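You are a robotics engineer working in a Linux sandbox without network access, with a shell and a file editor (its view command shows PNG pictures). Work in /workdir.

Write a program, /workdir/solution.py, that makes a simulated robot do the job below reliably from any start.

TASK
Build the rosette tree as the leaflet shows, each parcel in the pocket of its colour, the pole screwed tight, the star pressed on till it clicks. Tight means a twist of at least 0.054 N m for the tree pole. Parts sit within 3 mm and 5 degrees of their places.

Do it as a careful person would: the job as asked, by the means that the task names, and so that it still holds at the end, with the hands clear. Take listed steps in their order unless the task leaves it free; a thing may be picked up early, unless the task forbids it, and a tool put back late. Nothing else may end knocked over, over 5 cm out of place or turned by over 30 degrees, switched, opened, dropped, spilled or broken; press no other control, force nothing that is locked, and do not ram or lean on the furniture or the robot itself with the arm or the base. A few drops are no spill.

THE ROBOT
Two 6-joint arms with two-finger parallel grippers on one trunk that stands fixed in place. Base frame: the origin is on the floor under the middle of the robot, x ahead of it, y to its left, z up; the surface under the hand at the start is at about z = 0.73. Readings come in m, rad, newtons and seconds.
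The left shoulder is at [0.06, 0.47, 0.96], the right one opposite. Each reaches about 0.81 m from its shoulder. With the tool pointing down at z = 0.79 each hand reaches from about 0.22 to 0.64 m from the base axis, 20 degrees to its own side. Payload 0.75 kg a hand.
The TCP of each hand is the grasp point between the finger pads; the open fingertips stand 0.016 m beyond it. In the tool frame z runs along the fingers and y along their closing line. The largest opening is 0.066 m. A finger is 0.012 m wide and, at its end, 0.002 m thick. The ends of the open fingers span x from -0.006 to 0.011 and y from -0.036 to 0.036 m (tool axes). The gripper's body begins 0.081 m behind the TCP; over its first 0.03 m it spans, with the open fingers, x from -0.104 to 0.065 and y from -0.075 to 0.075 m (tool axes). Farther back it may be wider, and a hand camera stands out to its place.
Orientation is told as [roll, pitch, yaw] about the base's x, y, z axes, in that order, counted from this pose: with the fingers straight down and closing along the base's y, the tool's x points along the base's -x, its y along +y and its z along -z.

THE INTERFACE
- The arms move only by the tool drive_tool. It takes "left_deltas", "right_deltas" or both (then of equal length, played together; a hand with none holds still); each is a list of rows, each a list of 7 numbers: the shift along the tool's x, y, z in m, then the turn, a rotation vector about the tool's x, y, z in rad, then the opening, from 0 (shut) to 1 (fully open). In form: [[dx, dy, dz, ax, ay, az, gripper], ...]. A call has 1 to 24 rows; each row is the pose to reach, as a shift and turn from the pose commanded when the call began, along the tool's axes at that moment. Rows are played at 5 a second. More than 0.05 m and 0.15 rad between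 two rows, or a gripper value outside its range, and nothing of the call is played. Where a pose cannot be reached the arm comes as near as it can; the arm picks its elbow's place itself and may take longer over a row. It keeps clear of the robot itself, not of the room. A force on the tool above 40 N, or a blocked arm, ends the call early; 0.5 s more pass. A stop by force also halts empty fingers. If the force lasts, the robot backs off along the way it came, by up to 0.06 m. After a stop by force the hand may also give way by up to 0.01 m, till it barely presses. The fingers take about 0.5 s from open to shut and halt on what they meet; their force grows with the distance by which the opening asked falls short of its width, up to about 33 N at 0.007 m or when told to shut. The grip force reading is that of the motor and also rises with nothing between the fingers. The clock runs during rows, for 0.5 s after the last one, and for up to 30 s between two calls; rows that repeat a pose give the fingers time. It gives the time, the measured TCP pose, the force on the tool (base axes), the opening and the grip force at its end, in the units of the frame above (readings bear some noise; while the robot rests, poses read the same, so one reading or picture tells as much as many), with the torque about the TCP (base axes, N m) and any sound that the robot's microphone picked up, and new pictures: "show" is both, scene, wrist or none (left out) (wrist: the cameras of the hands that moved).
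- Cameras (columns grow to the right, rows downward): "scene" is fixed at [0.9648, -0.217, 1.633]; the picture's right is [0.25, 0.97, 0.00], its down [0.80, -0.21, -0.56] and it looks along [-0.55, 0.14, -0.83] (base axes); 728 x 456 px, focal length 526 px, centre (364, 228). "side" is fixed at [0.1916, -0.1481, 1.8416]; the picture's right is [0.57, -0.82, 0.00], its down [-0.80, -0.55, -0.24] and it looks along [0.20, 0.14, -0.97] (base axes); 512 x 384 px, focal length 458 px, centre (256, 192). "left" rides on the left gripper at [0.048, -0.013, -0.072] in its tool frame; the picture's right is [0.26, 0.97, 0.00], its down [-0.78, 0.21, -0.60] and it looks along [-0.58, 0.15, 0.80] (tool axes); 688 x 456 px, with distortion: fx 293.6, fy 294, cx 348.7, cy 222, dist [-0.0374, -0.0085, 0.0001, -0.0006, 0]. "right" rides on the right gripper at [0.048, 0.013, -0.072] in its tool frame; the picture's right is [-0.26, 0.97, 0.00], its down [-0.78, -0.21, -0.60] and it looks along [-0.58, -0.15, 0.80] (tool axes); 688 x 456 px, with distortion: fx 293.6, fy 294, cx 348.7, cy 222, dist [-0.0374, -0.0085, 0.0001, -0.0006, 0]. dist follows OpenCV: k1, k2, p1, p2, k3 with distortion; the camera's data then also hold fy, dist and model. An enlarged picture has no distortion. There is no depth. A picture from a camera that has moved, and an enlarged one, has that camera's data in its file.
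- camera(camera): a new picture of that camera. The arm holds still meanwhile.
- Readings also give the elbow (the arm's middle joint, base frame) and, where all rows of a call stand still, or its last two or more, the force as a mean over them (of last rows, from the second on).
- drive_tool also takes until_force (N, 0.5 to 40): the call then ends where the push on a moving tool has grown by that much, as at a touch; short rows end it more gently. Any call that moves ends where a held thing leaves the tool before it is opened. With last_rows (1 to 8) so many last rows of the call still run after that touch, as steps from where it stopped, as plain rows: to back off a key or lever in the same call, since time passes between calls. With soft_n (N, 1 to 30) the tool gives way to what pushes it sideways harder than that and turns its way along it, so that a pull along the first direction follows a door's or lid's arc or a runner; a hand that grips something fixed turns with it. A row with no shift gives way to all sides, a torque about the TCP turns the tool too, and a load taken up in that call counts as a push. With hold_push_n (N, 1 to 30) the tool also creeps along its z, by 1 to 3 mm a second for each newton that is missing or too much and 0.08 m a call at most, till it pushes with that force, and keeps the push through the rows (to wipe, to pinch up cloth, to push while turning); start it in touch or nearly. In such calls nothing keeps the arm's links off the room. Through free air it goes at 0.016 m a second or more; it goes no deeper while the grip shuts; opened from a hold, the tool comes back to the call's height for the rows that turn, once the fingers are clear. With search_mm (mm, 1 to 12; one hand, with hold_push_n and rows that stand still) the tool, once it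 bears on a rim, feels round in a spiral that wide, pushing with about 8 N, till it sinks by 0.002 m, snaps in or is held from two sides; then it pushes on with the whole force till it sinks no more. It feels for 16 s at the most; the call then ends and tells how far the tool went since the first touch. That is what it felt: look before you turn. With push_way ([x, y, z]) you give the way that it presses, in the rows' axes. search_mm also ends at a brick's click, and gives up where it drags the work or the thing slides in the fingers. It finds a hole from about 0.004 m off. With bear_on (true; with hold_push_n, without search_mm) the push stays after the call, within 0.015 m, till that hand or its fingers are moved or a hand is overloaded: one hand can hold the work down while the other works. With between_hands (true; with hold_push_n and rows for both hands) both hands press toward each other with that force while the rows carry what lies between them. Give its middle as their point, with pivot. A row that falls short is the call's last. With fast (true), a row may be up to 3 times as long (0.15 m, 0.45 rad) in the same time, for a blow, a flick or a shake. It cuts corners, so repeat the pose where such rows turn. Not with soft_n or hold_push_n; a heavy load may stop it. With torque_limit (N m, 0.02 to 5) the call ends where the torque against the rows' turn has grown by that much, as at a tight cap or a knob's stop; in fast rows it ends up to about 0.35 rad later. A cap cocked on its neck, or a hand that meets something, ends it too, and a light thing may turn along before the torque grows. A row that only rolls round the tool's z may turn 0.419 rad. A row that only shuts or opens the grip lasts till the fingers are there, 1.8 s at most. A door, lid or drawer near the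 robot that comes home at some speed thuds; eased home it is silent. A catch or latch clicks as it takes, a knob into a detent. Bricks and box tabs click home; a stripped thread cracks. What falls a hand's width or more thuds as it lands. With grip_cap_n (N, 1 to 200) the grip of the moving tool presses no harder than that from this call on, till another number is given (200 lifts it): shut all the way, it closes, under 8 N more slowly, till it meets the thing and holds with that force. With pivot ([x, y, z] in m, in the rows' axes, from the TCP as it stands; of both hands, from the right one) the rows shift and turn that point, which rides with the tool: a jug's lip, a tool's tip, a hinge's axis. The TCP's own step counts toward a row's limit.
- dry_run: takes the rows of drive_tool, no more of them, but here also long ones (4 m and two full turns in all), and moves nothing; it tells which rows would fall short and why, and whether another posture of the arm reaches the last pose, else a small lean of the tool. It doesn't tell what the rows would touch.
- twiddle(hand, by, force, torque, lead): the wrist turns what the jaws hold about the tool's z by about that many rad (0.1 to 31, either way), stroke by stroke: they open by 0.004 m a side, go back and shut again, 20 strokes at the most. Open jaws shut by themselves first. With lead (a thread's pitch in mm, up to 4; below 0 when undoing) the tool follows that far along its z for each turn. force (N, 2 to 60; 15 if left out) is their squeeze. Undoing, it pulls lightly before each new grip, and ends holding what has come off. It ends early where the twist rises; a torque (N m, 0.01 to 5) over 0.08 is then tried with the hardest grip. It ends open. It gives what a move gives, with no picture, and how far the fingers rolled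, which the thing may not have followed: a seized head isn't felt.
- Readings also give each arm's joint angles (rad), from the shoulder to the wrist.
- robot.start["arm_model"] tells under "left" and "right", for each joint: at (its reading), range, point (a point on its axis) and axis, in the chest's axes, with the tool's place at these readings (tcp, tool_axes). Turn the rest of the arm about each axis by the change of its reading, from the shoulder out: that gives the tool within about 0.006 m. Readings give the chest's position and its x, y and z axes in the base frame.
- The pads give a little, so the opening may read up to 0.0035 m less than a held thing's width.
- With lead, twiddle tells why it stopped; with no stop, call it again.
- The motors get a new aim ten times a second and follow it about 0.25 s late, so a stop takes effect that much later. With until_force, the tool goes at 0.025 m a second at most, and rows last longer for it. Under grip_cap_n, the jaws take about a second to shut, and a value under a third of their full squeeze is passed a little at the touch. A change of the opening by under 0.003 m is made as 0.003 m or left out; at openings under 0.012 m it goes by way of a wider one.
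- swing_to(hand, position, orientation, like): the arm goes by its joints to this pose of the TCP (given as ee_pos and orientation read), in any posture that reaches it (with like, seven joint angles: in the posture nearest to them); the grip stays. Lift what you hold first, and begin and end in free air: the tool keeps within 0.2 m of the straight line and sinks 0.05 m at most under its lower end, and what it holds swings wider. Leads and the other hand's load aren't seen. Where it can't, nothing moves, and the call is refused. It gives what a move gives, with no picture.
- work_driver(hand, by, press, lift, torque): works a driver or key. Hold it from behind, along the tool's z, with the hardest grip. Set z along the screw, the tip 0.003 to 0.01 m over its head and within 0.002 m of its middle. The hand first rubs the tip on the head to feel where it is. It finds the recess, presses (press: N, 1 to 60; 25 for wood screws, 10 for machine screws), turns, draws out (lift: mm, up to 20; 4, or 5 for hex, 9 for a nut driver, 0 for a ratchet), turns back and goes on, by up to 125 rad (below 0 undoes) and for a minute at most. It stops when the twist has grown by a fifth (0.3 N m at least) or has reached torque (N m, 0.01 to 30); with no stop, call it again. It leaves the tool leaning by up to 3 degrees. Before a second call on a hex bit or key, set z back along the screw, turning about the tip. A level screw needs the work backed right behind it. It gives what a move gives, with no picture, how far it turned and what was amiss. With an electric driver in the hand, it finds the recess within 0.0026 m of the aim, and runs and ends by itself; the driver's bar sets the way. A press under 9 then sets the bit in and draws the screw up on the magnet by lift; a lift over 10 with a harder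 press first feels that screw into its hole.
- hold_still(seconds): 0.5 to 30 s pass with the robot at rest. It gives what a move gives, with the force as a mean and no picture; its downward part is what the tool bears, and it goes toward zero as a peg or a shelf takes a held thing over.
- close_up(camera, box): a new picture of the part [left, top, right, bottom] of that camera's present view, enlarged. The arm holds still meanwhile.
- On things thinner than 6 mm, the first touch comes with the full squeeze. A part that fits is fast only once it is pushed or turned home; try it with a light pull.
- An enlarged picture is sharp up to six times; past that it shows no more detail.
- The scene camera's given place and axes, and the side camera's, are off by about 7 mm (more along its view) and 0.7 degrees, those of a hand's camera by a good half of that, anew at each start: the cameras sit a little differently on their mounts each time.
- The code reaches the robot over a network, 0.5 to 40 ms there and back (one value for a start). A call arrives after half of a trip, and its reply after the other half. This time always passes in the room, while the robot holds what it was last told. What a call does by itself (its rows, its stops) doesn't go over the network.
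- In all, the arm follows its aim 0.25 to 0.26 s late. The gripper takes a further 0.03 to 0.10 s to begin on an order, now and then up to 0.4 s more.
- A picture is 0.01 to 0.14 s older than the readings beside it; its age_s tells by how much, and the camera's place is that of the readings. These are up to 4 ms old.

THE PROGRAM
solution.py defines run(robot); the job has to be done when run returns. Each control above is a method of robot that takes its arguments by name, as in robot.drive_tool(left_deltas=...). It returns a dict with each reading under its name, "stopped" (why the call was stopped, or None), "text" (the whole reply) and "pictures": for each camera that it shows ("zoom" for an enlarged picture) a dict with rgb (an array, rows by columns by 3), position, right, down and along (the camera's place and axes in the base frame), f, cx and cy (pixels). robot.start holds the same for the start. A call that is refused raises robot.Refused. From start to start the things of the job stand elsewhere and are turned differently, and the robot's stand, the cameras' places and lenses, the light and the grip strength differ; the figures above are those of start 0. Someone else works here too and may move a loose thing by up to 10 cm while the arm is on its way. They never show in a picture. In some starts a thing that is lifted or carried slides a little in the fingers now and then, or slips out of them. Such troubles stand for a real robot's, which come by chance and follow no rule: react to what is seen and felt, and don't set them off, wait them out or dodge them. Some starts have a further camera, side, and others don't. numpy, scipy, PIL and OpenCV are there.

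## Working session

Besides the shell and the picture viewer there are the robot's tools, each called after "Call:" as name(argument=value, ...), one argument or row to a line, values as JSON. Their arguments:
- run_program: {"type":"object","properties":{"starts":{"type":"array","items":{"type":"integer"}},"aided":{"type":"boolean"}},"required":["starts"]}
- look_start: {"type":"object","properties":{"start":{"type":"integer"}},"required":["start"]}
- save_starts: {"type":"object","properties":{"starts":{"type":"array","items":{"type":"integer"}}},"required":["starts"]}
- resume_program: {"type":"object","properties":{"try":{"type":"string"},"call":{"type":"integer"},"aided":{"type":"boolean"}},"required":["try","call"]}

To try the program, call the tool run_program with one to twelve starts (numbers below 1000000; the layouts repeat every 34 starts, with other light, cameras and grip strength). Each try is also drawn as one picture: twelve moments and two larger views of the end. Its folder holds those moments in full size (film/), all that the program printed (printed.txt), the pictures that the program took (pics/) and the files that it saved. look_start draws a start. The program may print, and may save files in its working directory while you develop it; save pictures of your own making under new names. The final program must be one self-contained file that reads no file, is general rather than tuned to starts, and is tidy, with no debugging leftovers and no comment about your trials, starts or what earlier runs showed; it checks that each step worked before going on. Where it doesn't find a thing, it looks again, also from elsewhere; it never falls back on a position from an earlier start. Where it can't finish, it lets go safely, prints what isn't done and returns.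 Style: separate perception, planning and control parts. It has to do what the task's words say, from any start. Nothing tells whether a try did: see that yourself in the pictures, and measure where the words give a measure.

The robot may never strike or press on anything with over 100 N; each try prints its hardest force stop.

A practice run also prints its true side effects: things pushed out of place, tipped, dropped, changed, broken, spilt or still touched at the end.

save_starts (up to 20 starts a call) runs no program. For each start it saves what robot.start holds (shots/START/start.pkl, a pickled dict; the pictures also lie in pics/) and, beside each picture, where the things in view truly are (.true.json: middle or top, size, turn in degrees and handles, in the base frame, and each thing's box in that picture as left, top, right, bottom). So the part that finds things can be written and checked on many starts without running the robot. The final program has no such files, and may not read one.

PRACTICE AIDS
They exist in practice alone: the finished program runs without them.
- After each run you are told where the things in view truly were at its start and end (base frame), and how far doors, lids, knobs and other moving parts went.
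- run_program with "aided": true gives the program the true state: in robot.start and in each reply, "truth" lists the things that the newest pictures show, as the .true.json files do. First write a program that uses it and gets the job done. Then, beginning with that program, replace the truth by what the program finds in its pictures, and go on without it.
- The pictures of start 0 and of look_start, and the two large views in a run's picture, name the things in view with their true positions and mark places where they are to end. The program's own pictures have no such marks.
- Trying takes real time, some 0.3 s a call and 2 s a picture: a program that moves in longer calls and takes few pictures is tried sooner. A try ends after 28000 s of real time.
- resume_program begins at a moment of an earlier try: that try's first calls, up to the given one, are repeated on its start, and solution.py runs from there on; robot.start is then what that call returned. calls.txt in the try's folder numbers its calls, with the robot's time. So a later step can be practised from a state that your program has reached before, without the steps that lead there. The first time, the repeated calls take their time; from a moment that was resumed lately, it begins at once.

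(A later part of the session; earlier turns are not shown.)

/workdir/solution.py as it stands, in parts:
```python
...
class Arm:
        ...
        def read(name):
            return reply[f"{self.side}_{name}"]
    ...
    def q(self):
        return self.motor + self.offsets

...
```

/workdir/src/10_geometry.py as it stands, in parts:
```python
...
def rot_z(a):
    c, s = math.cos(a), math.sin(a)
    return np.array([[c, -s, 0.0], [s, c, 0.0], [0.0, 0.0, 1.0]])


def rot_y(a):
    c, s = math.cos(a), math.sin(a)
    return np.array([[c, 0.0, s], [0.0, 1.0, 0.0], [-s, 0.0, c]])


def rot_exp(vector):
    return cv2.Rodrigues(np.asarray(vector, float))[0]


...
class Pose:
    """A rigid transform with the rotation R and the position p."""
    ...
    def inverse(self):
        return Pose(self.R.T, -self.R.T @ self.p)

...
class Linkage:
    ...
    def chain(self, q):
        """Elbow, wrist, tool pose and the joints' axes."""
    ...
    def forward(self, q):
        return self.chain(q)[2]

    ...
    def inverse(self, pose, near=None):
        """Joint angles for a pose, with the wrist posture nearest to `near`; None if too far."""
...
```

Call:
run_program(
  starts=[0,2,3,7,15,16,17,18],
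)

```text
start 0: the program ran to its end; ended at 53 s after 64 calls; force stops 0; side effects: none; picture: runs/030_start0/film.png
truly, at the start (base frame, m): red toy parcel middle [0.318, -0.072, 0.751], turned -155.0 degrees; blue toy parcel middle [0.427, -0.046, 0.751], turned -165.0 degrees; red toy parcel middle [0.321, -0.022, 0.751], turned -6.0 degrees; blue toy parcel middle [0.343, -0.232, 0.751], turned 9.0 degrees; tree trunk middle [0.616, 0.114, 0.764], turned 150.0 degrees; giant green rosette middle [0.578, 0.24, 0.751], turned 95.0 degrees; red spacer bead middle [0.413, 0.221, 0.744], turned 21.0 degrees; huge cream rosette middle [0.611, -0.36, 0.751], turned 88.0 degrees; red spacer bead middle [0.328, 0.241, 0.744], turned -9.0 degrees; large green rosette middle [0.492, -0.217, 0.75], turned -90.0 degrees; red spacer bead middle [0.337, 0.279, 0.744], turned -85.0 degrees; medium cream rosette middle [0.428, 0.086, 0.75], turned 88.0 degrees; red spacer bead middle [0.412, -0.005, 0.744], turned -90.0 degrees; small green rosette middle [0.464, -0.419, 0.747], turned 159.0 degrees; red spacer bead middle [0.386, -0.063, 0.744], turned 180.0 degrees; little cream rosette middle [0.445, 0.31, 0.745], turned -69.0 degrees
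truly, at the end (base frame, m): red toy parcel middle [0.318, -0.072, 0.751], turned -155.0 degrees; blue toy parcel middle [0.427, -0.046, 0.751], turned -165.0 degrees; red toy parcel middle [0.321, -0.022, 0.751], turned -6.0 degrees; blue toy parcel middle [0.343, -0.232, 0.751], turned 9.0 degrees; tree trunk middle [0.616, 0.114, 0.764], turned 150.0 degrees; giant green rosette middle [0.578, 0.24, 0.751], turned 95.0 degrees; red spacer bead middle [0.413, 0.221, 0.744], turned 21.0 degrees; huge cream rosette middle [0.611, -0.36, 0.751], turned 88.0 degrees; red spacer bead middle [0.328, 0.241, 0.744], turned -9.0 degrees; large green rosette middle [0.492, -0.217, 0.75], turned -90.0 degrees; red spacer bead middle [0.337, 0.279, 0.744], turned -85.0 degrees; medium cream rosette middle [0.428, 0.086, 0.75], turned 88.0 degrees; red spacer bead middle [0.412, -0.005, 0.744], turned -90.0 degrees; small green rosette middle [0.464, -0.419, 0.747], turned 159.0 degrees; red spacer bead middle [0.386, -0.063, 0.744], turned 180.0 degrees; little cream rosette middle [0.445, 0.31, 0.745], turned -69.0 degrees
844 0.346 48 26 0.0028

start 2: the program ran to its end; ended at 55 s after 64 calls; force stops 0; side effects: none; picture: runs/030_start2/film.png
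truly, at the start (base frame, m): red toy parcel middle [0.304, -0.143, 0.751], turned -95.0 degrees; blue toy parcel middle [0.337, 0.058, 0.751], turned 92.0 degrees; red toy parcel middle [0.341, -0.006, 0.751], turned 98.0 degrees; blue toy parcel middle [0.611, -0.047, 0.751], turned -10.0 degrees; tree trunk middle [0.627, 0.187, 0.764], turned -17.0 degrees; giant green rosette middle [0.635, 0.319, 0.751], turned -116.0 degrees; red spacer bead middle [0.349, 0.302, 0.744], turned 139.0 degrees; huge cream rosette middle [0.601, -0.336, 0.751], turned 57.0 degrees; red spacer bead middle [0.473, 0.343, 0.74], turned 124.0 degrees; large green rosette middle [0.492, -0.167, 0.75], turned -90.0 degrees; red spacer bead middle [0.49, 0.411, 0.735], turned 88.0 degrees; medium cream rosette middle [0.492, 0.14, 0.75], turned -90.0 degrees; red spacer bead middle [0.412, 0.045, 0.744], turned -90.0 degrees; small green rosette middle [0.444, -0.352, 0.75], turned -143.0 degrees; red spacer bead middle [0.354, 0.103, 0.744], turned -29.0 degrees; little cream rosette middle [0.316, 0.17, 0.749], turned 178.0 degrees
truly, at the end (base frame, m): red toy parcel middle [0.304, -0.143, 0.751], turned -95.0 degrees; blue toy parcel middle [0.337, 0.058, 0.751], turned 92.0 degrees; red toy parcel middle [0.341, -0.006, 0.751], turned 98.0 degrees; blue toy parcel middle [0.611, -0.047, 0.751], turned -10.0 degrees; tree trunk middle [0.627, 0.187, 0.764], turned -17.0 degrees; giant green rosette middle [0.635, 0.319, 0.751], turned -116.0 degrees; red spacer bead middle [0.349, 0.302, 0.744], turned 139.0 degrees; huge cream rosette middle [0.601, -0.336, 0.751], turned 57.0 degrees; red spacer bead middle [0.473, 0.343, 0.74], turned 124.0 degrees; large green rosette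 middle [0.492, -0.167, 0.75], turned -90.0 degrees; red spacer bead middle [0.49, 0.411, 0.735], turned 88.0 degrees; medium cream rosette middle [0.492, 0.14, 0.75], turned -90.0 degrees; red spacer bead middle [0.412, 0.045, 0.744], turned -90.0 degrees; small green rosette middle [0.444, -0.352, 0.75], turned -143.0 degrees; red spacer bead middle [0.354, 0.103, 0.744], turned -29.0 degrees; little cream rosette middle [0.316, 0.17, 0.749], turned 178.0 degrees
842 0.335 46 27 0.0029

start 3: the program ran to its end; ended at 55 s after 64 calls; force stops 0; side effects: none; picture: runs/030_start3/film.png
truly, at the start (base frame, m): red toy parcel middle [0.36, -0.045, 0.751], turned 138.0 degrees; blue toy parcel middle [0.41, 0.05, 0.751], turned 132.0 degrees; red toy parcel middle [0.304, 0.112, 0.751], turned 97.0 degrees; blue toy parcel middle [0.405, -0.138, 0.751], turned -164.0 degrees; tree trunk middle [0.568, 0.137, 0.764], turned 136.0 degrees; giant green rosette middle [0.589, 0.347, 0.75], turned 149.0 degrees; red spacer bead middle [0.292, 0.214, 0.741], turned -148.0 degrees; huge cream rosette middle [0.635, -0.324, 0.751], turned -113.0 degrees; red spacer bead middle [0.384, 0.227, 0.744], turned -6.0 degrees; large green rosette middle [0.492, -0.167, 0.75], turned -90.0 degrees; red spacer bead middle [0.307, 0.295, 0.744], turned -32.0 degrees; medium cream rosette middle [0.492, 0.14, 0.75], turned -90.0 degrees; red spacer bead middle [0.411, 0.102, 0.744], turned -67.0 degrees; small green rosette middle [0.454, -0.294, 0.75], turned 75.0 degrees; red spacer bead middle [0.402, -0.001, 0.744], turned -95.0 degrees; little cream rosette middle [0.418, 0.354, 0.746], turned 117.0 degrees
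truly, at the end (base frame, m): red toy parcel middle [0.36, -0.045, 0.751], turned 138.0 degrees; blue toy parcel middle [0.41, 0.05, 0.751], turned 132.0 degrees; red toy parcel middle [0.304, 0.112, 0.751], turned 97.0 degrees; blue toy parcel middle [0.405, -0.138, 0.751], turned -164.0 degrees; tree trunk middle [0.568, 0.137, 0.764], turned 136.0 degrees; giant green rosette middle [0.589, 0.347, 0.75], turned 149.0 degrees; red spacer bead middle [0.292, 0.214, 0.741], turned -148.0 degrees; huge cream rosette middle [0.635, -0.324, 0.751], turned -113.0 degrees; red spacer bead middle [0.384, 0.227, 0.744], turned -6.0 degrees; large green rosette middle [0.492, -0.167, 0.75], turned -90.0 degrees; red spacer bead middle [0.307, 0.295, 0.744], turned -32.0 degrees; medium cream rosette middle [0.492, 0.14, 0.75], turned -90.0 degrees; red spacer bead middle [0.411, 0.102, 0.744], turned -67.0 degrees; small green rosette middle [0.454, -0.294, 0.75], turned 75.0 degrees; red spacer bead middle [0.402, -0.001, 0.744], turned -95.0 degrees; little cream rosette middle [0.418, 0.354, 0.746], turned 117.0 degrees
565 0.653 54 27 0.0025

start 7: the program ran to its end; ended at 53 s after 64 calls; force stops 0; side effects: none; picture: runs/030_start7/film.png
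truly, at the start (base frame, m): red toy parcel middle [0.366, -0.262, 0.751], turned -96.0 degrees; blue toy parcel middle [0.3, -0.115, 0.751], turned 164.0 degrees; red toy parcel middle [0.422, -0.169, 0.751], turned -17.0 degrees; blue toy parcel middle [0.573, -0.392, 0.751], turned 177.0 degrees; tree trunk middle [0.617, -0.148, 0.764], turned 73.0 degrees; giant green rosette middle [0.605, 0.131, 0.751], turned -115.0 degrees; red spacer bead middle [0.429, 0.144, 0.74], turned 167.0 degrees; huge cream rosette middle [0.609, -0.564, 0.75], turned 175.0 degrees; red spacer bead middle [0.358, 0.132, 0.744], turned -113.0 degrees; large green rosette middle [0.492, -0.367, 0.75], turned -90.0 degrees; red spacer bead middle [0.378, 0.053, 0.744], turned -9.0 degrees; medium cream rosette middle [0.492, -0.06, 0.75], turned -90.0 degrees; red spacer bead middle [0.361, -0.219, 0.744], turned -117.0 degrees; small green rosette middle [0.424, -0.566, 0.748], turned -87.0 degrees; red spacer bead middle [0.39, -0.098, 0.744], turned -127.0 degrees; little cream rosette middle [0.447, 0.08, 0.749], turned -90.0 degrees
truly, at the end (base frame, m): red toy parcel middle [0.366, -0.262, 0.751], turned -96.0 degrees; blue toy parcel middle [0.3, -0.115, 0.751], turned 164.0 degrees; red toy parcel middle [0.422, -0.169, 0.751], turned -17.0 degrees; blue toy parcel middle [0.573, -0.392, 0.751], turned 177.0 degrees; tree trunk middle [0.617, -0.148, 0.764], turned 73.0 degrees; giant green rosette middle [0.605, 0.131, 0.751], turned -115.0 degrees; red spacer bead middle [0.429, 0.144, 0.74], turned 167.0 degrees; huge cream rosette middle [0.609, -0.564, 0.75], turned 175.0 degrees; red spacer bead middle [0.358, 0.132, 0.744], turned -113.0 degrees; large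 green rosette middle [0.492, -0.367, 0.75], turned -90.0 degrees; red spacer bead middle [0.378, 0.053, 0.744], turned -9.0 degrees; medium cream rosette middle [0.492, -0.06, 0.75], turned -90.0 degrees; red spacer bead middle [0.361, -0.219, 0.744], turned -117.0 degrees; small green rosette middle [0.424, -0.566, 0.748], turned -87.0 degrees; red spacer bead middle [0.39, -0.098, 0.744], turned -127.0 degrees; little cream rosette middle [0.447, 0.08, 0.749], turned -90.0 degrees
762 0.321 47 25 0.002

start 15: the program ran to its end; ended at 55 s after 64 calls; force stops 0; side effects: none; picture: runs/030_start15/film.png
truly, at the start (base frame, m): red toy parcel middle [0.334, -0.242, 0.751], turned -81.0 degrees; blue toy parcel middle [0.306, 0.049, 0.751], turned 122.0 degrees; red toy parcel middle [0.303, -0.029, 0.751], turned -155.0 degrees; blue toy parcel middle [0.427, -0.092, 0.751], turned 5.0 degrees; tree trunk middle [0.6, 0.08, 0.764], turned 38.0 degrees; giant green rosette middle [0.61, 0.271, 0.751], turned 174.0 degrees; red spacer bead middle [0.383, 0.105, 0.744], turned -14.0 degrees; huge cream rosette middle [0.571, -0.366, 0.751], turned 96.0 degrees; red spacer bead middle [0.407, 0.185, 0.744], turned -176.0 degrees; large green rosette middle [0.492, -0.217, 0.75], turned -90.0 degrees; red spacer bead middle [0.331, 0.271, 0.744], turned -8.0 degrees; medium cream rosette middle [0.492, 0.09, 0.75], turned -90.0 degrees; red spacer bead middle [0.379, -0.065, 0.744], turned -105.0 degrees; small green rosette middle [0.442, -0.35, 0.75], turned -90.0 degrees; red spacer bead middle [0.417, 0.05, 0.744], turned 156.0 degrees; little cream rosette middle [0.444, 0.293, 0.748], turned -43.0 degrees
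truly, at the end (base frame, m): red toy parcel middle [0.334, -0.242, 0.751], turned -81.0 degrees; blue toy parcel middle [0.306, 0.049, 0.751], turned 122.0 degrees; red toy parcel middle [0.303, -0.029, 0.751], turned -155.0 degrees; blue toy parcel middle [0.427, -0.092, 0.751], turned 5.0 degrees; tree trunk middle [0.6, 0.08, 0.764], turned 38.0 degrees; giant green rosette middle [0.61, 0.271, 0.751], turned 174.0 degrees; red spacer bead middle [0.383, 0.105, 0.744], turned -14.0 degrees; huge cream rosette middle [0.571, -0.366, 0.751], turned 96.0 degrees; red spacer bead middle [0.407, 0.185, 0.744], turned -176.0 degrees; large green rosette middle [0.492, -0.217, 0.75], turned -90.0 degrees; red spacer bead middle [0.331, 0.271, 0.744], turned -8.0 degrees; medium cream rosette middle [0.492, 0.09, 0.75], turned -90.0 degrees; red spacer bead middle [0.379, -0.065, 0.744], turned -105.0 degrees; small green rosette middle [0.442, -0.35, 0.75], turned -90.0 degrees; red spacer bead middle [0.417, 0.05, 0.744], turned 156.0 degrees; little cream rosette middle [0.444, 0.293, 0.748], turned -43.0 degrees
772 0.365 47 27 0.0031

start 16: the program ran to its end; ended at 55 s after 64 calls; force stops 0; side effects: none; picture: runs/030_start16/film.png
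truly, at the start (base frame, m): red toy parcel middle [0.297, -0.091, 0.751], turned -99.0 degrees; blue toy parcel middle [0.355, -0.017, 0.751], turned -114.0 degrees; red toy parcel middle [0.297, -0.028, 0.751], turned -85.0 degrees; blue toy parcel middle [0.357, -0.266, 0.751], turned -91.0 degrees; tree trunk middle [0.557, 0.04, 0.764], turned -90.0 degrees; giant green rosette middle [0.532, 0.202, 0.751], turned -90.0 degrees; red spacer bead middle [0.417, 0.339, 0.735], turned 95.0 degrees; huge cream rosette middle [0.547, -0.411, 0.75], turned 6.0 degrees; red spacer bead middle [0.263, 0.102, 0.744], turned 139.0 degrees; large green rosette middle [0.442, -0.217, 0.75], turned -90.0 degrees; red spacer bead middle [0.281, 0.309, 0.735], turned 30.0 degrees; medium cream rosette middle [0.364, 0.084, 0.75], turned 72.0 degrees; red spacer bead middle [0.241, -0.013, 0.741], turned -146.0 degrees; small green rosette middle [0.408, -0.374, 0.75], turned 24.0 degrees; red spacer bead middle [0.362, -0.06, 0.744], turned -90.0 degrees; little cream rosette middle [0.375, 0.247, 0.749], turned 5.0 degrees
truly, at the end (base frame, m): red toy parcel middle [0.297, -0.091, 0.751], turned -99.0 degrees; blue toy parcel middle [0.355, -0.017, 0.751], turned -114.0 degrees; red toy parcel middle [0.297, -0.028, 0.751], turned -85.0 degrees; blue toy parcel middle [0.357, -0.266, 0.751], turned -91.0 degrees; tree trunk middle [0.557, 0.04, 0.764], turned -90.0 degrees; giant green rosette middle [0.532, 0.202, 0.751], turned -90.0 degrees; red spacer bead middle [0.417, 0.339, 0.735], turned 95.0 degrees; huge cream rosette middle [0.547, -0.411, 0.75], turned 6.0 degrees; red spacer bead middle [0.263, 0.102, 0.744], turned 139.0 degrees; large green rosette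 middle [0.442, -0.217, 0.75], turned -90.0 degrees; red spacer bead middle [0.281, 0.309, 0.735], turned 30.0 degrees; medium cream rosette middle [0.364, 0.084, 0.75], turned 72.0 degrees; red spacer bead middle [0.241, -0.013, 0.741], turned -146.0 degrees; small green rosette middle [0.408, -0.374, 0.75], turned 24.0 degrees; red spacer bead middle [0.362, -0.06, 0.744], turned -90.0 degrees; little cream rosette middle [0.375, 0.247, 0.749], turned 5.0 degrees
765 0.656 47 26 0.0026

start 17: the program ran to its end; ended at 56 s after 64 calls; force stops 0; side effects: none; picture: runs/030_start17/film.png
truly, at the start (base frame, m): red toy parcel middle [0.347, -0.141, 0.751], turned -99.0 degrees; blue toy parcel middle [0.311, -0.031, 0.751], turned -139.0 degrees; red toy parcel middle [0.467, -0.007, 0.751], turned 25.0 degrees; blue toy parcel middle [0.421, -0.13, 0.751], turned 2.0 degrees; tree trunk middle [0.603, 0.055, 0.764], turned 147.0 degrees; giant green rosette middle [0.627, 0.21, 0.751], turned -138.0 degrees; red spacer bead middle [0.421, 0.018, 0.744], turned 114.0 degrees; huge cream rosette middle [0.642, -0.44, 0.751], turned 98.0 degrees; red spacer bead middle [0.475, 0.304, 0.735], turned 81.0 degrees; large green rosette middle [0.492, -0.267, 0.75], turned -90.0 degrees; red spacer bead middle [0.336, 0.101, 0.744], turned -178.0 degrees; medium cream rosette middle [0.456, 0.127, 0.75], turned -168.0 degrees; red spacer bead middle [0.62, -0.096, 0.744], turned -21.0 degrees; small green rosette middle [0.509, -0.444, 0.75], turned 81.0 degrees; red spacer bead middle [0.361, -0.099, 0.744], turned -168.0 degrees; little cream rosette middle [0.342, 0.28, 0.74], turned -135.0 degrees
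truly, at the end (base frame, m): red toy parcel middle [0.347, -0.141, 0.751], turned -99.0 degrees; blue toy parcel middle [0.311, -0.031, 0.751], turned -139.0 degrees; red toy parcel middle [0.467, -0.007, 0.751], turned 25.0 degrees; blue toy parcel middle [0.421, -0.13, 0.751], turned 2.0 degrees; tree trunk middle [0.603, 0.055, 0.764], turned 147.0 degrees; giant green rosette middle [0.627, 0.21, 0.751], turned -138.0 degrees; red spacer bead middle [0.421, 0.018, 0.744], turned 114.0 degrees; huge cream rosette middle [0.642, -0.44, 0.751], turned 98.0 degrees; red spacer bead middle [0.475, 0.304, 0.735], turned 81.0 degrees; large green rosette middle [0.492, -0.267, 0.75], turned -90.0 degrees; red spacer bead middle [0.336, 0.101, 0.744], turned -178.0 degrees; medium cream rosette middle [0.456, 0.127, 0.75], turned -168.0 degrees; red spacer bead middle [0.62, -0.096, 0.744], turned -21.0 degrees; small green rosette middle [0.509, -0.444, 0.75], turned 81.0 degrees; red spacer bead middle [0.361, -0.099, 0.744], turned -168.0 degrees; little cream rosette middle [0.342, 0.28, 0.74], turned -135.0 degrees
509 0.584 48 23 0.0023

start 18: the program ran to its end; ended at 53 s after 64 calls; force stops 0; side effects: none; picture: runs/030_start18/film.png
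truly, at the start (base frame, m): red toy parcel middle [0.354, -0.067, 0.751], turned -88.0 degrees; blue toy parcel middle [0.42, 0.133, 0.751], turned 157.0 degrees; red toy parcel middle [0.376, 0.042, 0.751], turned -147.0 degrees; blue toy parcel middle [0.458, -0.041, 0.751], turned 131.0 degrees; tree trunk middle [0.625, 0.15, 0.764], turned 153.0 degrees; giant green rosette middle [0.718, 0.347, 0.751], turned 161.0 degrees; red spacer bead middle [0.419, 0.304, 0.744], turned -75.0 degrees; huge cream rosette middle [0.638, -0.302, 0.751], turned -2.0 degrees; red spacer bead middle [0.459, 0.26, 0.744], turned -50.0 degrees; large green rosette middle [0.542, -0.117, 0.75], turned -90.0 degrees; red spacer bead middle [0.567, 0.369, 0.744], turned -82.0 degrees; medium cream rosette middle [0.54, 0.282, 0.75], turned 78.0 degrees; red spacer bead middle [0.364, 0.127, 0.744], turned 170.0 degrees; small green rosette middle [0.491, -0.336, 0.746], turned -178.0 degrees; red spacer bead middle [0.478, 0.068, 0.744], turned -60.0 degrees; little cream rosette middle [0.433, 0.446, 0.74], turned -126.0 degrees
truly, at the end (base frame, m): red toy parcel middle [0.354, -0.067, 0.751], turned -88.0 degrees; blue toy parcel middle [0.42, 0.133, 0.751], turned 157.0 degrees; red toy parcel middle [0.376, 0.042, 0.751], turned -147.0 degrees; blue toy parcel middle [0.458, -0.041, 0.751], turned 131.0 degrees; tree trunk middle [0.625, 0.15, 0.764], turned 153.0 degrees; giant green rosette middle [0.718, 0.347, 0.751], turned 161.0 degrees; red spacer bead middle [0.419, 0.304, 0.744], turned -75.0 degrees; huge cream rosette middle [0.638, -0.302, 0.751], turned -2.0 degrees; red spacer bead middle [0.459, 0.26, 0.744], turned -50.0 degrees; large green rosette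 middle [0.542, -0.117, 0.75], turned -90.0 degrees; red spacer bead middle [0.567, 0.369, 0.744], turned -82.0 degrees; medium cream rosette middle [0.54, 0.282, 0.75], turned 78.0 degrees; red spacer bead middle [0.364, 0.127, 0.744], turned 170.0 degrees; small green rosette middle [0.491, -0.336, 0.746], turned -178.0 degrees; red spacer bead middle [0.478, 0.068, 0.744], turned -60.0 degrees; little cream rosette middle [0.433, 0.446, 0.74], turned -126.0 degrees
820 0.426 45 24 0.003
```

```bash
cd /workdir && cat > tmp/t.py <<'P'
exec(open('tmp/ba2.py').read())
import warnings; warnings.simplefilter('ignore')
def grav(a,v):
    elbow,wrist,tool,axes=a.links.chain(v.motor); S=a.links.shoulder
    cs=[(S+elbow)/2,(elbow+wrist)/2,(wrist+tool.p)/2]; ms=[0.8,0.7,0.8]; O=[S,S,elbow,wrist,wrist,wrist]
    return np.array([sum(m*np.cross(c-O[j],[0,0,-9.8])@axes[j] for c,m in list(zip(cs,ms))[[0,0,1,2,2,2][j]:]) for j in range(6)])
for st in (3,16,17,0):
    A,V,pts=survey(st); tr=tracks_of(st,V)
    for k,v in enumerate(V): v.g=grav(A[v.side],v); v.way=np.sign(v.motor-V[k-1].motor)
    for name,fn,pr in (('gain',lambda a,v,k,e,r:e*v.motor,[0.02]*6),('flex',lambda a,v,k,e,r:e*v.g,[0.01,0.005,0.005,0.02,0.02,0.02]),('play',lambda a,v,k,e,r:e*v.way,[0.005]*6),
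       ('sincos',lambda a,v,k,e,r:e[:6]*np.sin(v.motor)+e[6:]*np.cos(v.motor),[0.02]*12)):
        x,size,sd,_,_=ba(A,V,tr,maker(A,V,fn,len(pr)),np.tile(P0+pr,2))
        print(st,name,np.median(size).round(3),(size<1).mean().round(2),(x.reshape(2,-1)[:,6:]*1e3).round(0).tolist())
P
time python3 tmp/t.py
```

```text
3 gain 0.544 0.66 [[6.0, -2.0, -7.0, -4.0, -2.0, -7.0, 1.0, -3.0, -12.0, -4.0, -6.0], [-1.0, 5.0, 5.0, 4.0, 4.0, -0.0, 10.0, -6.0, -20.0, -9.0, -12.0]]
3 flex 0.602 0.65 [[7.0, -2.0, -9.0, -2.0, -2.0, 0.0, 1.0, 2.0, 8.0, -10.0, 0.0], [1.0, 6.0, -3.0, 4.0, -1.0, 0.0, 1.0, 2.0, 12.0, -14.0, 0.0]]
3 play 0.452 0.75 [[8.0, 1.0, -2.0, -7.0, -4.0, -1.0, -0.0, 0.0, -4.0, -1.0, -6.0], [1.0, 6.0, 3.0, 7.0, -0.0, -1.0, -1.0, -0.0, -4.0, -1.0, -5.0]]
3 sincos 0.459 0.7 [[4.0, -1.0, -8.0, 1.0, -6.0, -21.0, -2.0, 9.0, 1.0, 14.0, -8.0, 14.0, 11.0, 3.0, 59.0, 8.0, 3.0], [0.0, 5.0, 7.0, 4.0, 6.0, -12.0, 0.0, 8.0, -12.0, 4.0, -19.0, 11.0, -5.0, 11.0, -51.0, 14.0, 15.0]]
16 gain 0.635 0.66 [[-3.0, 1.0, 9.0, 5.0, 2.0, -11.0, -10.0, -12.0, -22.0, -8.0, -13.0], [-8.0, 1.0, 3.0, -4.0, 11.0, -10.0, 3.0, -5.0, -15.0, -4.0, -11.0]]
16 flex 0.622 0.65 [[1.0, 1.0, 1.0, 3.0, 2.0, 0.0, 0.0, 5.0, 1.0, -18.0, 0.0], [-6.0, 2.0, -3.0, -7.0, 7.0, 0.0, 1.0, 1.0, 6.0, -17.0, 0.0]]
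16 play 0.466 0.77 [[-1.0, 4.0, 7.0, 1.0, -1.0, -1.0, 0.0, 2.0, -3.0, 1.0, -4.0], [-6.0, 0.0, 3.0, -1.0, 5.0, -1.0, -0.0, -0.0, -3.0, -2.0, -4.0]]
16 sincos 0.509 0.72 [[-4.0, 2.0, 13.0, 5.0, 6.0, -33.0, -22.0, -1.0, -4.0, 1.0, -23.0, 2.0, 14.0, 25.0, 81.0, 23.0, -4.0], [-8.0, 1.0, 2.0, -4.0, 9.0, -23.0, -7.0, 3.0, -5.0, 9.0, -10.0, 2.0, 5.0, 9.0, -38.0, 8.0, 12.0]]
17 gain 0.537 0.66 [[6.0, -4.0, -5.0, -3.0, 12.0, -13.0, 5.0, -6.0, -24.0, -6.0, -16.0], [2.0, 6.0, -1.0, -10.0, -2.0, -9.0, -6.0, -5.0, -17.0, -2.0, -8.0]]
17 flex 0.55 0.66 [[10.0, -5.0, -12.0, -5.0, 16.0, 0.0, 1.0, 5.0, -6.0, -19.0, 0.0], [3.0, 7.0, -6.0, -11.0, -1.0, 0.0, -0.0, 4.0, 12.0, -17.0, 0.0]]
17 play 0.416 0.74 [[8.0, -2.0, -4.0, -3.0, 9.0, -1.0, -0.0, 1.0, -4.0, -1.0, -5.0], [2.0, 6.0, 2.0, -8.0, -1.0, -1.0, -0.0, 2.0, -4.0, 1.0, -4.0]]
17 sincos 0.353 0.76 [[9.0, -1.0, -5.0, -2.0, 14.0, 6.0, 9.0, 10.0, -5.0, 16.0, -13.0, -13.0, -13.0, 3.0, 39.0, 14.0, -14.0], [3.0, 6.0, 0.0, -11.0, -0.0, -22.0, -22.0, 7.0, 4.0, 12.0, -13.0, -8.0, -104.0, -4.0, -60.0, 10.0, -0.0]]
0 gain 0.32 0.83 [[-1.0, 2.0, 0.0, -0.0, -3.0, -5.0, -2.0, -1.0, -7.0, 1.0, -5.0], [-3.0, 2.0, 1.0, -0.0, -0.0, -5.0, 1.0, -2.0, -6.0, -2.0, -4.0]]
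0 flex 0.33 0.83 [[1.0, 1.0, -1.0, -0.0, -3.0, 0.0, 0.0, 1.0, 2.0, -10.0, 0.0], [-2.0, 2.0, -0.0, -0.0, -1.0, 0.0, 1.0, -0.0, 2.0, -3.0, 0.0]]
0 play 0.304 0.83 [[-0.0, 2.0, 0.0, -2.0, -1.0, -0.0, 0.0, 0.0, -1.0, 0.0, -1.0], [-2.0, 3.0, 0.0, -0.0, -3.0, -0.0, -0.0, -0.0, -1.0, -0.0, -1.0]]
0 sincos 0.29 0.84 [[-2.0, 1.0, 2.0, -0.0, -1.0, -13.0, -9.0, -0.0, -5.0, -6.0, -8.0, -0.0, -4.0, 6.0, 16.0, 0.0, -3.0], [-3.0, 3.0, 2.0, -0.0, 0.0, -10.0, -4.0, 2.0, -3.0, -4.0, -5.0, 2.0, -3.0, 5.0, -16.0, 2.0, 3.0]]
real	0m13.971s
user	0m18.750s
sys	0m0.217s
```

```bash
cd /workdir && cat >> tmp/ba2.py <<'P'
import warnings; warnings.simplefilter('ignore')
def grav(a,v):
    elbow,wrist,tool,axes=a.links.chain(v.motor); S=a.links.shoulder
    cs=[(S+elbow)/2,(elbow+wrist)/2,(wrist+tool.p)/2]; ms=[0.8,0.7,0.8]; O=[S,S,elbow,wrist,wrist,wrist]
    return np.array([sum(m*np.cross(c-O[j],[0,0,-9.8])@axes[j] for c,m in list(zip(cs,ms))[[0,0,1,2,2,2][j]:]) for j in range(6)])
def prep(st):
    A,V,pts=survey(st); tr=tracks_of(st,V)
    for k,v in enumerate(V): v.g=grav(A[v.side],v); v.dq=v.motor-V[k-1].motor; v.way=np.clip(v.dq/0.01,-1,1)
    return A,V,tr
P
cat > tmp/t.py <<'P'
exec(open('tmp/ba2.py').read())
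for st in (3,16,17,0):
    A,V,tr=prep(st)
    for name,fn,pr in (('play+flex',lambda a,v,k,e,r:r[:6]*v.way+r[6:12]*v.g,[0.005]*6+[0.01,0.005,0.005,0.02,0.02,0.02]),
       ('play+sg',lambda a,v,k,e,r:r[:6]*v.way+r[6:12]*np.tanh(v.g/0.05),[0.005]*12),
       ('play+flex+gain',lambda a,v,k,e,r:r[:6]*v.way+r[6:12]*v.g+r[12:]*v.motor,[0.005]*6+[0.01,0.005,0.005,0.02,0.02,0.02]+[0.02]*6),
       ):
        x,size,sd,_,_=ba(A,V,tr,maker(A,V,fn,0),np.r_[np.tile(P0,2),pr],steps=16)
        print(st,name,np.median(size).round(3),(size<1).mean().round(2),(x[:22].reshape(2,-1)[:,6:9]*1e3).round(0).tolist(),(x[22:]*1e3).round(1))
    fn=lambda a,v,k,e,r:r[:6]*v.way+e[:6]*np.sin(v.motor)+e[6:]*np.cos(v.motor)
    x,size,sd,_,_=ba(A,V,tr,maker(A,V,fn,12),np.r_[np.tile(P0+[0.02]*12,2),[0.005]*6],steps=16)
    print(st,'play+sincos',np.median(size).round(3),(size<1).mean().round(2),(x[:46].reshape(2,-1)[:,6:]*1e3).round(0).tolist(),(x[46:]*1e3).round(1))
P
time python3 tmp/t.py
```

```text
3 play+flex 0.417 0.77 [[9.0, -0.0, -8.0], [1.0, 6.0, -1.0]] [ -0.8  -0.3   0.7  -5.4   0.2  -5.3   0.    1.2   0.5 -13.5 -13.    0. ]
3 play+sg 0.442 0.75 [[8.0, -1.0, -4.0], [1.0, 6.0, 2.0]] [-0.9 -0.3  0.  -5.1 -0.6 -5.3  0.   0.4  0.7 -0.6 -0.6  0. ]
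3 play+flex+gain 0.379 0.79 [[4.0, -2.0, -7.0], [-2.0, 6.0, -0.0]] [ -0.5  -0.8  -0.4  -5.1  -0.7  -5.2   0.    2.4  -5.5 -36.6  -7.2   0.  -19.  -28.6 -16.3 -25.6  -6.1  -8.9]
3 play+sincos 0.364 0.8 [[7.0, -2.0, -6.0, -6.0, -6.0, -6.0, -1.0, -7.0, 2.0, 9.0, -6.0, -14.0, 13.0, 5.0, 21.0, 4.0, -2.0], [-1.0, 7.0, 4.0, 4.0, 1.0, -14.0, -4.0, -7.0, -2.0, 1.0, -9.0, 1.0, 25.0, 13.0, -24.0, 6.0, 6.0]] [-0.5 -0.8 -0.9 -4.5  0.4 -4.6]
16 play+flex 0.458 0.75 [[-1.0, 4.0, 0.0], [-6.0, 1.0, 0.0]] [ -0.9  -0.1   0.8  -4.1  -0.3  -3.    0.   -0.1   1.1  -6.6 -16.1   0. ]
16 play+sg 0.468 0.75 [[-1.0, 3.0, 4.0], [-7.0, 1.0, 4.0]] [-1.1  0.1  0.8 -4.1  0.1 -3.3  0.   1.5  0.  -1.8 -0.   0. ]
16 play+flex+gain 0.431 0.77 [[-4.0, 3.0, 1.0], [-9.0, 2.0, 1.0]] [ -0.7  -0.6  -0.5  -3.5  -1.2  -2.6   0.    3.9  -7.6 -23.2 -19.    0.   -7.1 -37.  -15.2 -21.9 -11.7  -7.2]
16 play+sincos 0.355 0.81 [[-5.0, 1.0, 10.0, 6.0, -2.0, -16.0, -14.0, -18.0, -10.0, 1.0, -14.0, 2.0, 60.0, 22.0, 30.0, 20.0, 2.0], [-7.0, 2.0, 2.0, -4.0, 4.0, -8.0, 0.0, -10.0, 3.0, 12.0, -5.0, 6.0, 39.0, 8.0, -24.0, 11.0, 6.0]] [-0.8 -0.7 -1.9 -2.9 -0.4 -2.3]
17 play+flex 0.368 0.77 [[9.0, -2.0, -9.0], [3.0, 4.0, -3.0]] [ -0.9   0.2   1.1  -5.   -0.4  -4.6   0.    0.8   2.5 -14.9 -12.3   0. ]
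17 play+sg 0.397 0.76 [[8.0, -2.0, -6.0], [3.0, 4.0, -1.0]] [-0.9  0.2  1.2 -5.  -0.3 -4.7  0.   0.3 -0.2  0.2 -2.1  0. ]
17 play+flex+gain 0.351 0.77 [[6.0, -3.0, -8.0], [1.0, 3.0, -2.0]] [ -0.8  -0.1   0.4  -4.4  -1.2  -4.5   0.    5.7  -4.6 -36.4  -7.9   0.   -8.9 -35.8  -7.5 -19.8  -3.1  -5.1]
17 play+sincos 0.321 0.78 [[9.0, -4.0, -7.0, -0.0, 13.0, 1.0, 20.0, -1.0, 13.0, 21.0, -3.0, 1.0, 50.0, 2.0, 43.0, 11.0, -6.0], [4.0, 7.0, -2.0, -13.0, -0.0, 5.0, -0.0, 2.0, 21.0, 17.0, 1.0, 3.0, -30.0, -3.0, -47.0, 5.0, 1.0]] [-1.  -0.   0.8 -4.1  2.6 -3.7]
0 play+flex 0.312 0.83 [[-0.0, 2.0, 0.0], [-2.0, 2.0, 0.0]] [-0.3  0.1  0.1 -0.9  0.1 -0.7  0.   0.2  0.2 -2.6 -0.8  0. ]
0 play+sg 0.314 0.83 [[-0.0, 1.0, 1.0], [-2.0, 3.0, 0.0]] [-0.3  0.1 -0.  -0.9  0.1 -0.8  0.   0.7  0.  -0.3  0.   0. ]
0 play+flex+gain 0.306 0.83 [[-1.0, 2.0, 1.0], [-3.0, 2.0, 2.0]] [-0.3  0.2 -0.1 -0.7 -0.1 -0.7  0.  -0.7  0.9 -3.3  8.2  0.  -3.9  2.5  0.  -3.5  2.7 -2.1]
0 play+sincos 0.282 0.84 [[-2.0, 1.0, 2.0, -0.0, -1.0, -10.0, -7.0, -1.0, -2.0, -6.0, -5.0, -0.0, -5.0, 4.0, 12.0, -2.0, -1.0], [-3.0, 3.0, 1.0, -0.0, -1.0, -5.0, -2.0, 1.0, -1.0, -4.0, -2.0, 3.0, -2.0, 3.0, -10.0, -1.0, 2.0]] [-0.2  0.   0.3 -0.7  0.1 -0.6]
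real	0m12.108s
user	0m18.910s
sys	0m0.263s
```

```bash
cd /workdir && cat >> tmp/ba2.py <<'P'
def fk_err(L,q,E):
    """E: 6x6 small errors of each joint's frame"""
    def D(k): return Pose(rot_exp(E[k,3:]),E[k,:3])
    T=Pose(None,L.shoulder)@D(0)@Pose(rot_z(q[0]))@D(1)@Pose(rot_y(q[1]))@Pose(None,L.upper)@D(2)@Pose(rot_y(q[2]))@Pose(None,[0,0,L.forearm])@D(3)@Pose(rot_z(q[3]))@D(4)@Pose(rot_y(q[4]))@D(5)@Pose(rot_z(q[5]))@Pose(None,[0,0,L.hand])
    return T
def maker2(A,views,extra,n,mask):
    mounts=[A[v.side].links.forward(v.motor).inverse()@v.read for v in views]; m_=int(mask.sum())
    def cams(x):
        out=[]
        for k,(v,m) in enumerate(zip(views,mounts)):
            a=A[v.side]; e=x[:2*(11+m_+n)].reshape(2,-1)[int(v.side=='right')]; E=np.zeros((6,6)); E[mask]=e[11:11+m_]
            dq=extra(a,v,k,e[11+m_:],x[2*(11+m_+n):])
            out.append(fk_err(a.links,v.motor+e[:6]+dq,E)@Pose(rot_exp([*e[9:11],0]),e[6:9])@m)
        return np.array([c.p for c in out]),np.array([c.R for c in out])
    return cams
P
cat > tmp/t.py <<'P'
exec(open('tmp/ba2.py').read())
for st in (3,16,17):
    A,V,tr=prep(st)
    for h in(2,3,4,6):
        fn=lambda a,v,k,e,r:r[:6]*v.way+r[6:12]*v.g+e[:6]*np.sin(h*v.motor)+e[6:]*np.cos(h*v.motor)
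        x,size,sd,_,_=ba(A,V,tr,maker(A,V,fn,12),np.r_[np.tile(P0+[0.006]*12,2),[0.005]*6+[0.01,0.005,0.005,0.02,0.02,0.02]],steps=16)
        print(st,'harm',h,np.median(size).round(3),(size<1).mean().round(2),(x[:46].reshape(2,-1)[:,6:]*1e3).round(0).astype(int).tolist(),(x[46:]*1e3).round(1))
    for name,mask in(('shift',np.tile([1,1,1,0,0,0],(6,1))),('axes',np.tile([0,0,0,1,1,1],(6,1)))):
        fn=lambda a,v,k,e,r:r[:6]*v.way+r[6:12]*v.g
        x,size,sd,_,_=ba(A,V,tr,maker2(A,V,fn,0,mask>0),np.r_[np.tile(P0+[0.003 if name=='shift' else 0.01]*18,2),[0.005]*6+[0.01,0.005,0.005,0.02,0.02,0.02]],steps=16)
        print(st,name,np.median(size).round(3),(size<1).mean().round(2),(x[:58].reshape(2,-1)[:,6:]*1e3).round(0).astype(int).tolist(),(x[58:]*1e3).round(1))
P
time python3 tmp/t.py
```

```text
3 harm 2 0.363 0.8 [[11, -1, -9, -7, -2, 2, 4, -2, -3, 4, 4, -1, 12, 5, 3, -2, 0], [3, 8, 0, 5, 4, -2, 0, 2, -4, 4, 2, 0, 10, 5, -6, 2, 2]] [ -0.7  -0.6  -0.8  -4.3   0.7  -4.7   0.    2.8   5.1 -46.  -23.7   0. ]
3 harm 3 0.328 0.81 [[11, -1, -10, -7, -1, 2, 0, 2, 1, 2, 6, 0, 10, 1, 4, -3, 0], [3, 7, -3, 6, 3, 0, -3, 1, 0, 2, 4, -1, 8, 0, -4, -2, 2]] [ -0.5  -0.3  -0.6  -3.4   0.5  -4.2   0.    5.4   1.4 -32.3 -19.4   0. ]
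3 harm 4 0.316 0.81 [[9, -1, -10, -6, -1, 2, 0, 0, 2, -1, 4, 0, 9, -2, 2, -3, 0], [1, 6, -2, 5, 2, 0, -2, 1, 0, -1, 3, 0, 8, -2, -3, -1, 2]] [ -0.4  -0.9  -2.   -3.6  -0.6  -4.2   0.    5.8   2.4 -21.  -16.3   0. ]
3 harm 6 0.3 0.82 [[8, -1, -10, -7, -7, -1, 3, 2, 1, -4, 2, 0, 2, -1, -3, -1, 1], [0, 4, -1, 8, -1, -1, 3, 1, 3, -4, 3, 0, 1, 0, 4, 0, 0]] [ -0.8  -1.4  -2.   -3.5  -3.8  -3.7   0.    1.6   8.3  -9.2 -11.2   0. ]
3 shift 0.341 0.8 [[9, -2, -4, -8, -6, 0, 1, 2, -7, 2, 2, 0, 2, -1, 2, 2, 0, -1, -1, 0, -3, -1, -2], [2, 5, 0, 6, -1, 0, -1, -2, -4, -2, -2, -1, -2, 1, -2, -2, -2, 2, 1, -2, -4, 1, 0]] [ -0.6  -0.3   0.5  -6.9   0.6  -6.    0.    0.2  -0.5 -21.3  -0.4   0. ]
3 axes 0.341 0.79 [[9, -1, -8, -14, -8, 1, 2, 1, 12, -7, 1, 1, 3, -8, 12, 6, -1, -10, 0, -1, 13, 0, -2], [2, 5, -1, 12, 0, 6, -3, -1, -14, -6, -1, -4, 4, 11, -14, -1, 1, 7, 0, 1, -13, 0, 0]] [ -0.5   0.4   0.5  -5.5  -0.4  -5.9   0.    1.8   0.6 -10.5  -4.7   0. ]
16 harm 2 0.351 0.82 [[0, 0, 5, 7, 2, -1, 2, 9, 0, 5, -1, 0, 5, 3, 10, 5, 0], [-4, 3, -1, -4, 8, 2, 11, 2, 6, 4, 5, 0, 0, 0, -8, -3, 3]] [ -0.9  -0.1   0.5  -3.5   2.4  -2.5   0.   -2.5   0.4 -21.2  -6.7   0. ]
16 harm 3 0.358 0.82 [[0, 1, 4, 4, -4, 0, 4, 2, 1, -1, 3, 2, 2, -3, 3, -1, 0], [-4, 2, 0, -2, 8, 1, 6, 0, 7, 0, 5, 0, -2, -2, -2, -3, 2]] [-0.8  0.3  0.3 -2.8  1.8 -2.1  0.  -2.2  0.2 -3.7  3.2  0. ]
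16 harm 4 0.344 0.82 [[-1, 2, 6, 4, -6, -1, 2, 0, 2, -2, 3, 1, 4, -3, 0, 2, 0], [-6, 2, 0, -2, 7, 1, 1, -2, 9, -1, 3, 0, 2, -1, 5, 0, 2]] [-0.7  0.2 -0.8 -2.1  0.5 -2.   0.   0.4  0.3 20.6  4.9  0. ]
16 harm 6 0.346 0.82 [[-1, 3, 7, 2, 4, 0, 0, -1, 3, 0, 2, 0, 1, 3, -2, -3, 0], [-6, 3, 0, -4, 7, -1, 2, 2, 1, -2, 0, 1, -1, 0, 0, -2, 1]] [ -0.9  -0.   -0.2  -1.4  -1.   -2.    0.    0.7   5.9 -11.5 -11.8   0. ]
16 shift 0.365 0.8 [[-1, 1, 1, 4, -1, 0, 2, -3, 10, 0, -3, -4, 0, -2, -3, 0, -2, 0, -1, -2, 0, -1, 1], [-7, 4, 1, -2, 6, 0, -2, 3, 0, 0, 3, -2, 0, 0, -3, 0, 0, -1, 1, 0, 1, 1, 1]] [ -1.   -0.3   0.7  -4.1   0.4  -2.6   0.    1.8  -1.8 -17.7 -12.7   0. ]
16 axes 0.342 0.81 [[0, 1, 6, -1, 2, 5, -1, -3, 0, -4, -3, 0, 1, -3, -6, 16, 2, 6, -1, 2, 1, -1, -2], [-5, 4, 2, 4, 7, 10, 2, -2, -6, -4, -2, 0, 2, 6, -10, 9, 1, 7, -1, 1, -10, -1, -2]] [ -0.9   0.6   1.8  -2.8   0.5  -1.9   0.    2.2  -0.1 -13.5  -8.4   0. ]
17 harm 2 0.305 0.81 [[9, -2, -8, -4, 15, 0, 0, -4, -11, 8, 0, 0, 24, 6, 9, -7, -2], [6, 7, -6, -8, -1, 2, -10, -17, -5, 3, 7, 0, -7, 2, -8, -16, -1]] [ -1.1   0.1  -1.5  -3.6   1.2  -4.1   0.    6.4   2.3 -73.7   6.7   0. ]
17 harm 3 0.302 0.81 [[9, -2, -10, -4, 11, 1, -4, -1, -1, -3, 1, 0, 7, -4, 4, -3, -2], [4, 6, -5, -7, -1, 3, -10, -3, 3, -7, 7, 2, -3, 5, -5, -5, 1]] [ -0.8   1.2   2.2  -3.9   3.5  -3.9   0.    4.5  -8.1 -25.2  14.3   0. ]
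17 harm 4 0.297 0.8 [[8, 0, -12, -8, 5, 3, -6, -4, 3, -1, 3, 0, 7, 1, -5, 5, -2], [3, 5, -2, -10, -3, 4, -13, -3, 11, 0, 4, 1, 4, 4, 3, 3, 1]] [-0.7  2.3  4.1 -3.7  2.2 -3.9  0.   5.4 -8.8 31.1 11.3  0. ]
17 harm 6 0.301 0.8 [[9, -2, -9, -11, 10, 1, 2, 2, 3, -2, 2, 0, 3, 0, -9, -2, 0], [4, 5, -3, -8, -7, 0, 0, 4, 2, -3, 1, 0, 4, -3, 2, -2, 0]] [ -0.9  -0.2  -0.6  -3.1  -3.   -2.9   0.    2.8   9.8 -10.6  -4.    0. ]
17 shift 0.324 0.78 [[8, -4, -6, -8, 9, 0, 1, -1, -4, -1, -1, -1, -1, 0, -3, -1, -1, 1, 1, -1, -1, 1, -3], [1, 7, 0, -5, -4, 0, -1, 1, 4, 1, 1, -1, 1, -2, 2, 1, -2, -4, 0, -2, 2, 0, 0]] [ -1.1   0.1   1.1  -5.   -0.2  -4.2   0.    0.5   2.4 -13.5  -9.1   0. ]
17 axes 0.323 0.78 [[9, -2, -10, -6, 11, -4, -6, 0, 2, -3, 0, -1, -1, -5, 6, 1, -1, -6, 0, -1, 2, 0, 0], [4, 6, -3, -4, -6, -6, 5, -2, -14, -6, -2, 1, -2, -1, -16, 2, 1, 13, 1, 1, -14, 1, -1]] [ -1.    0.3   2.2  -4.1   0.7  -4.3   0.    1.2   3.2 -10.2 -18.6   0. ]
real	0m38.462s
user	0m41.502s
sys	0m0.314s
```

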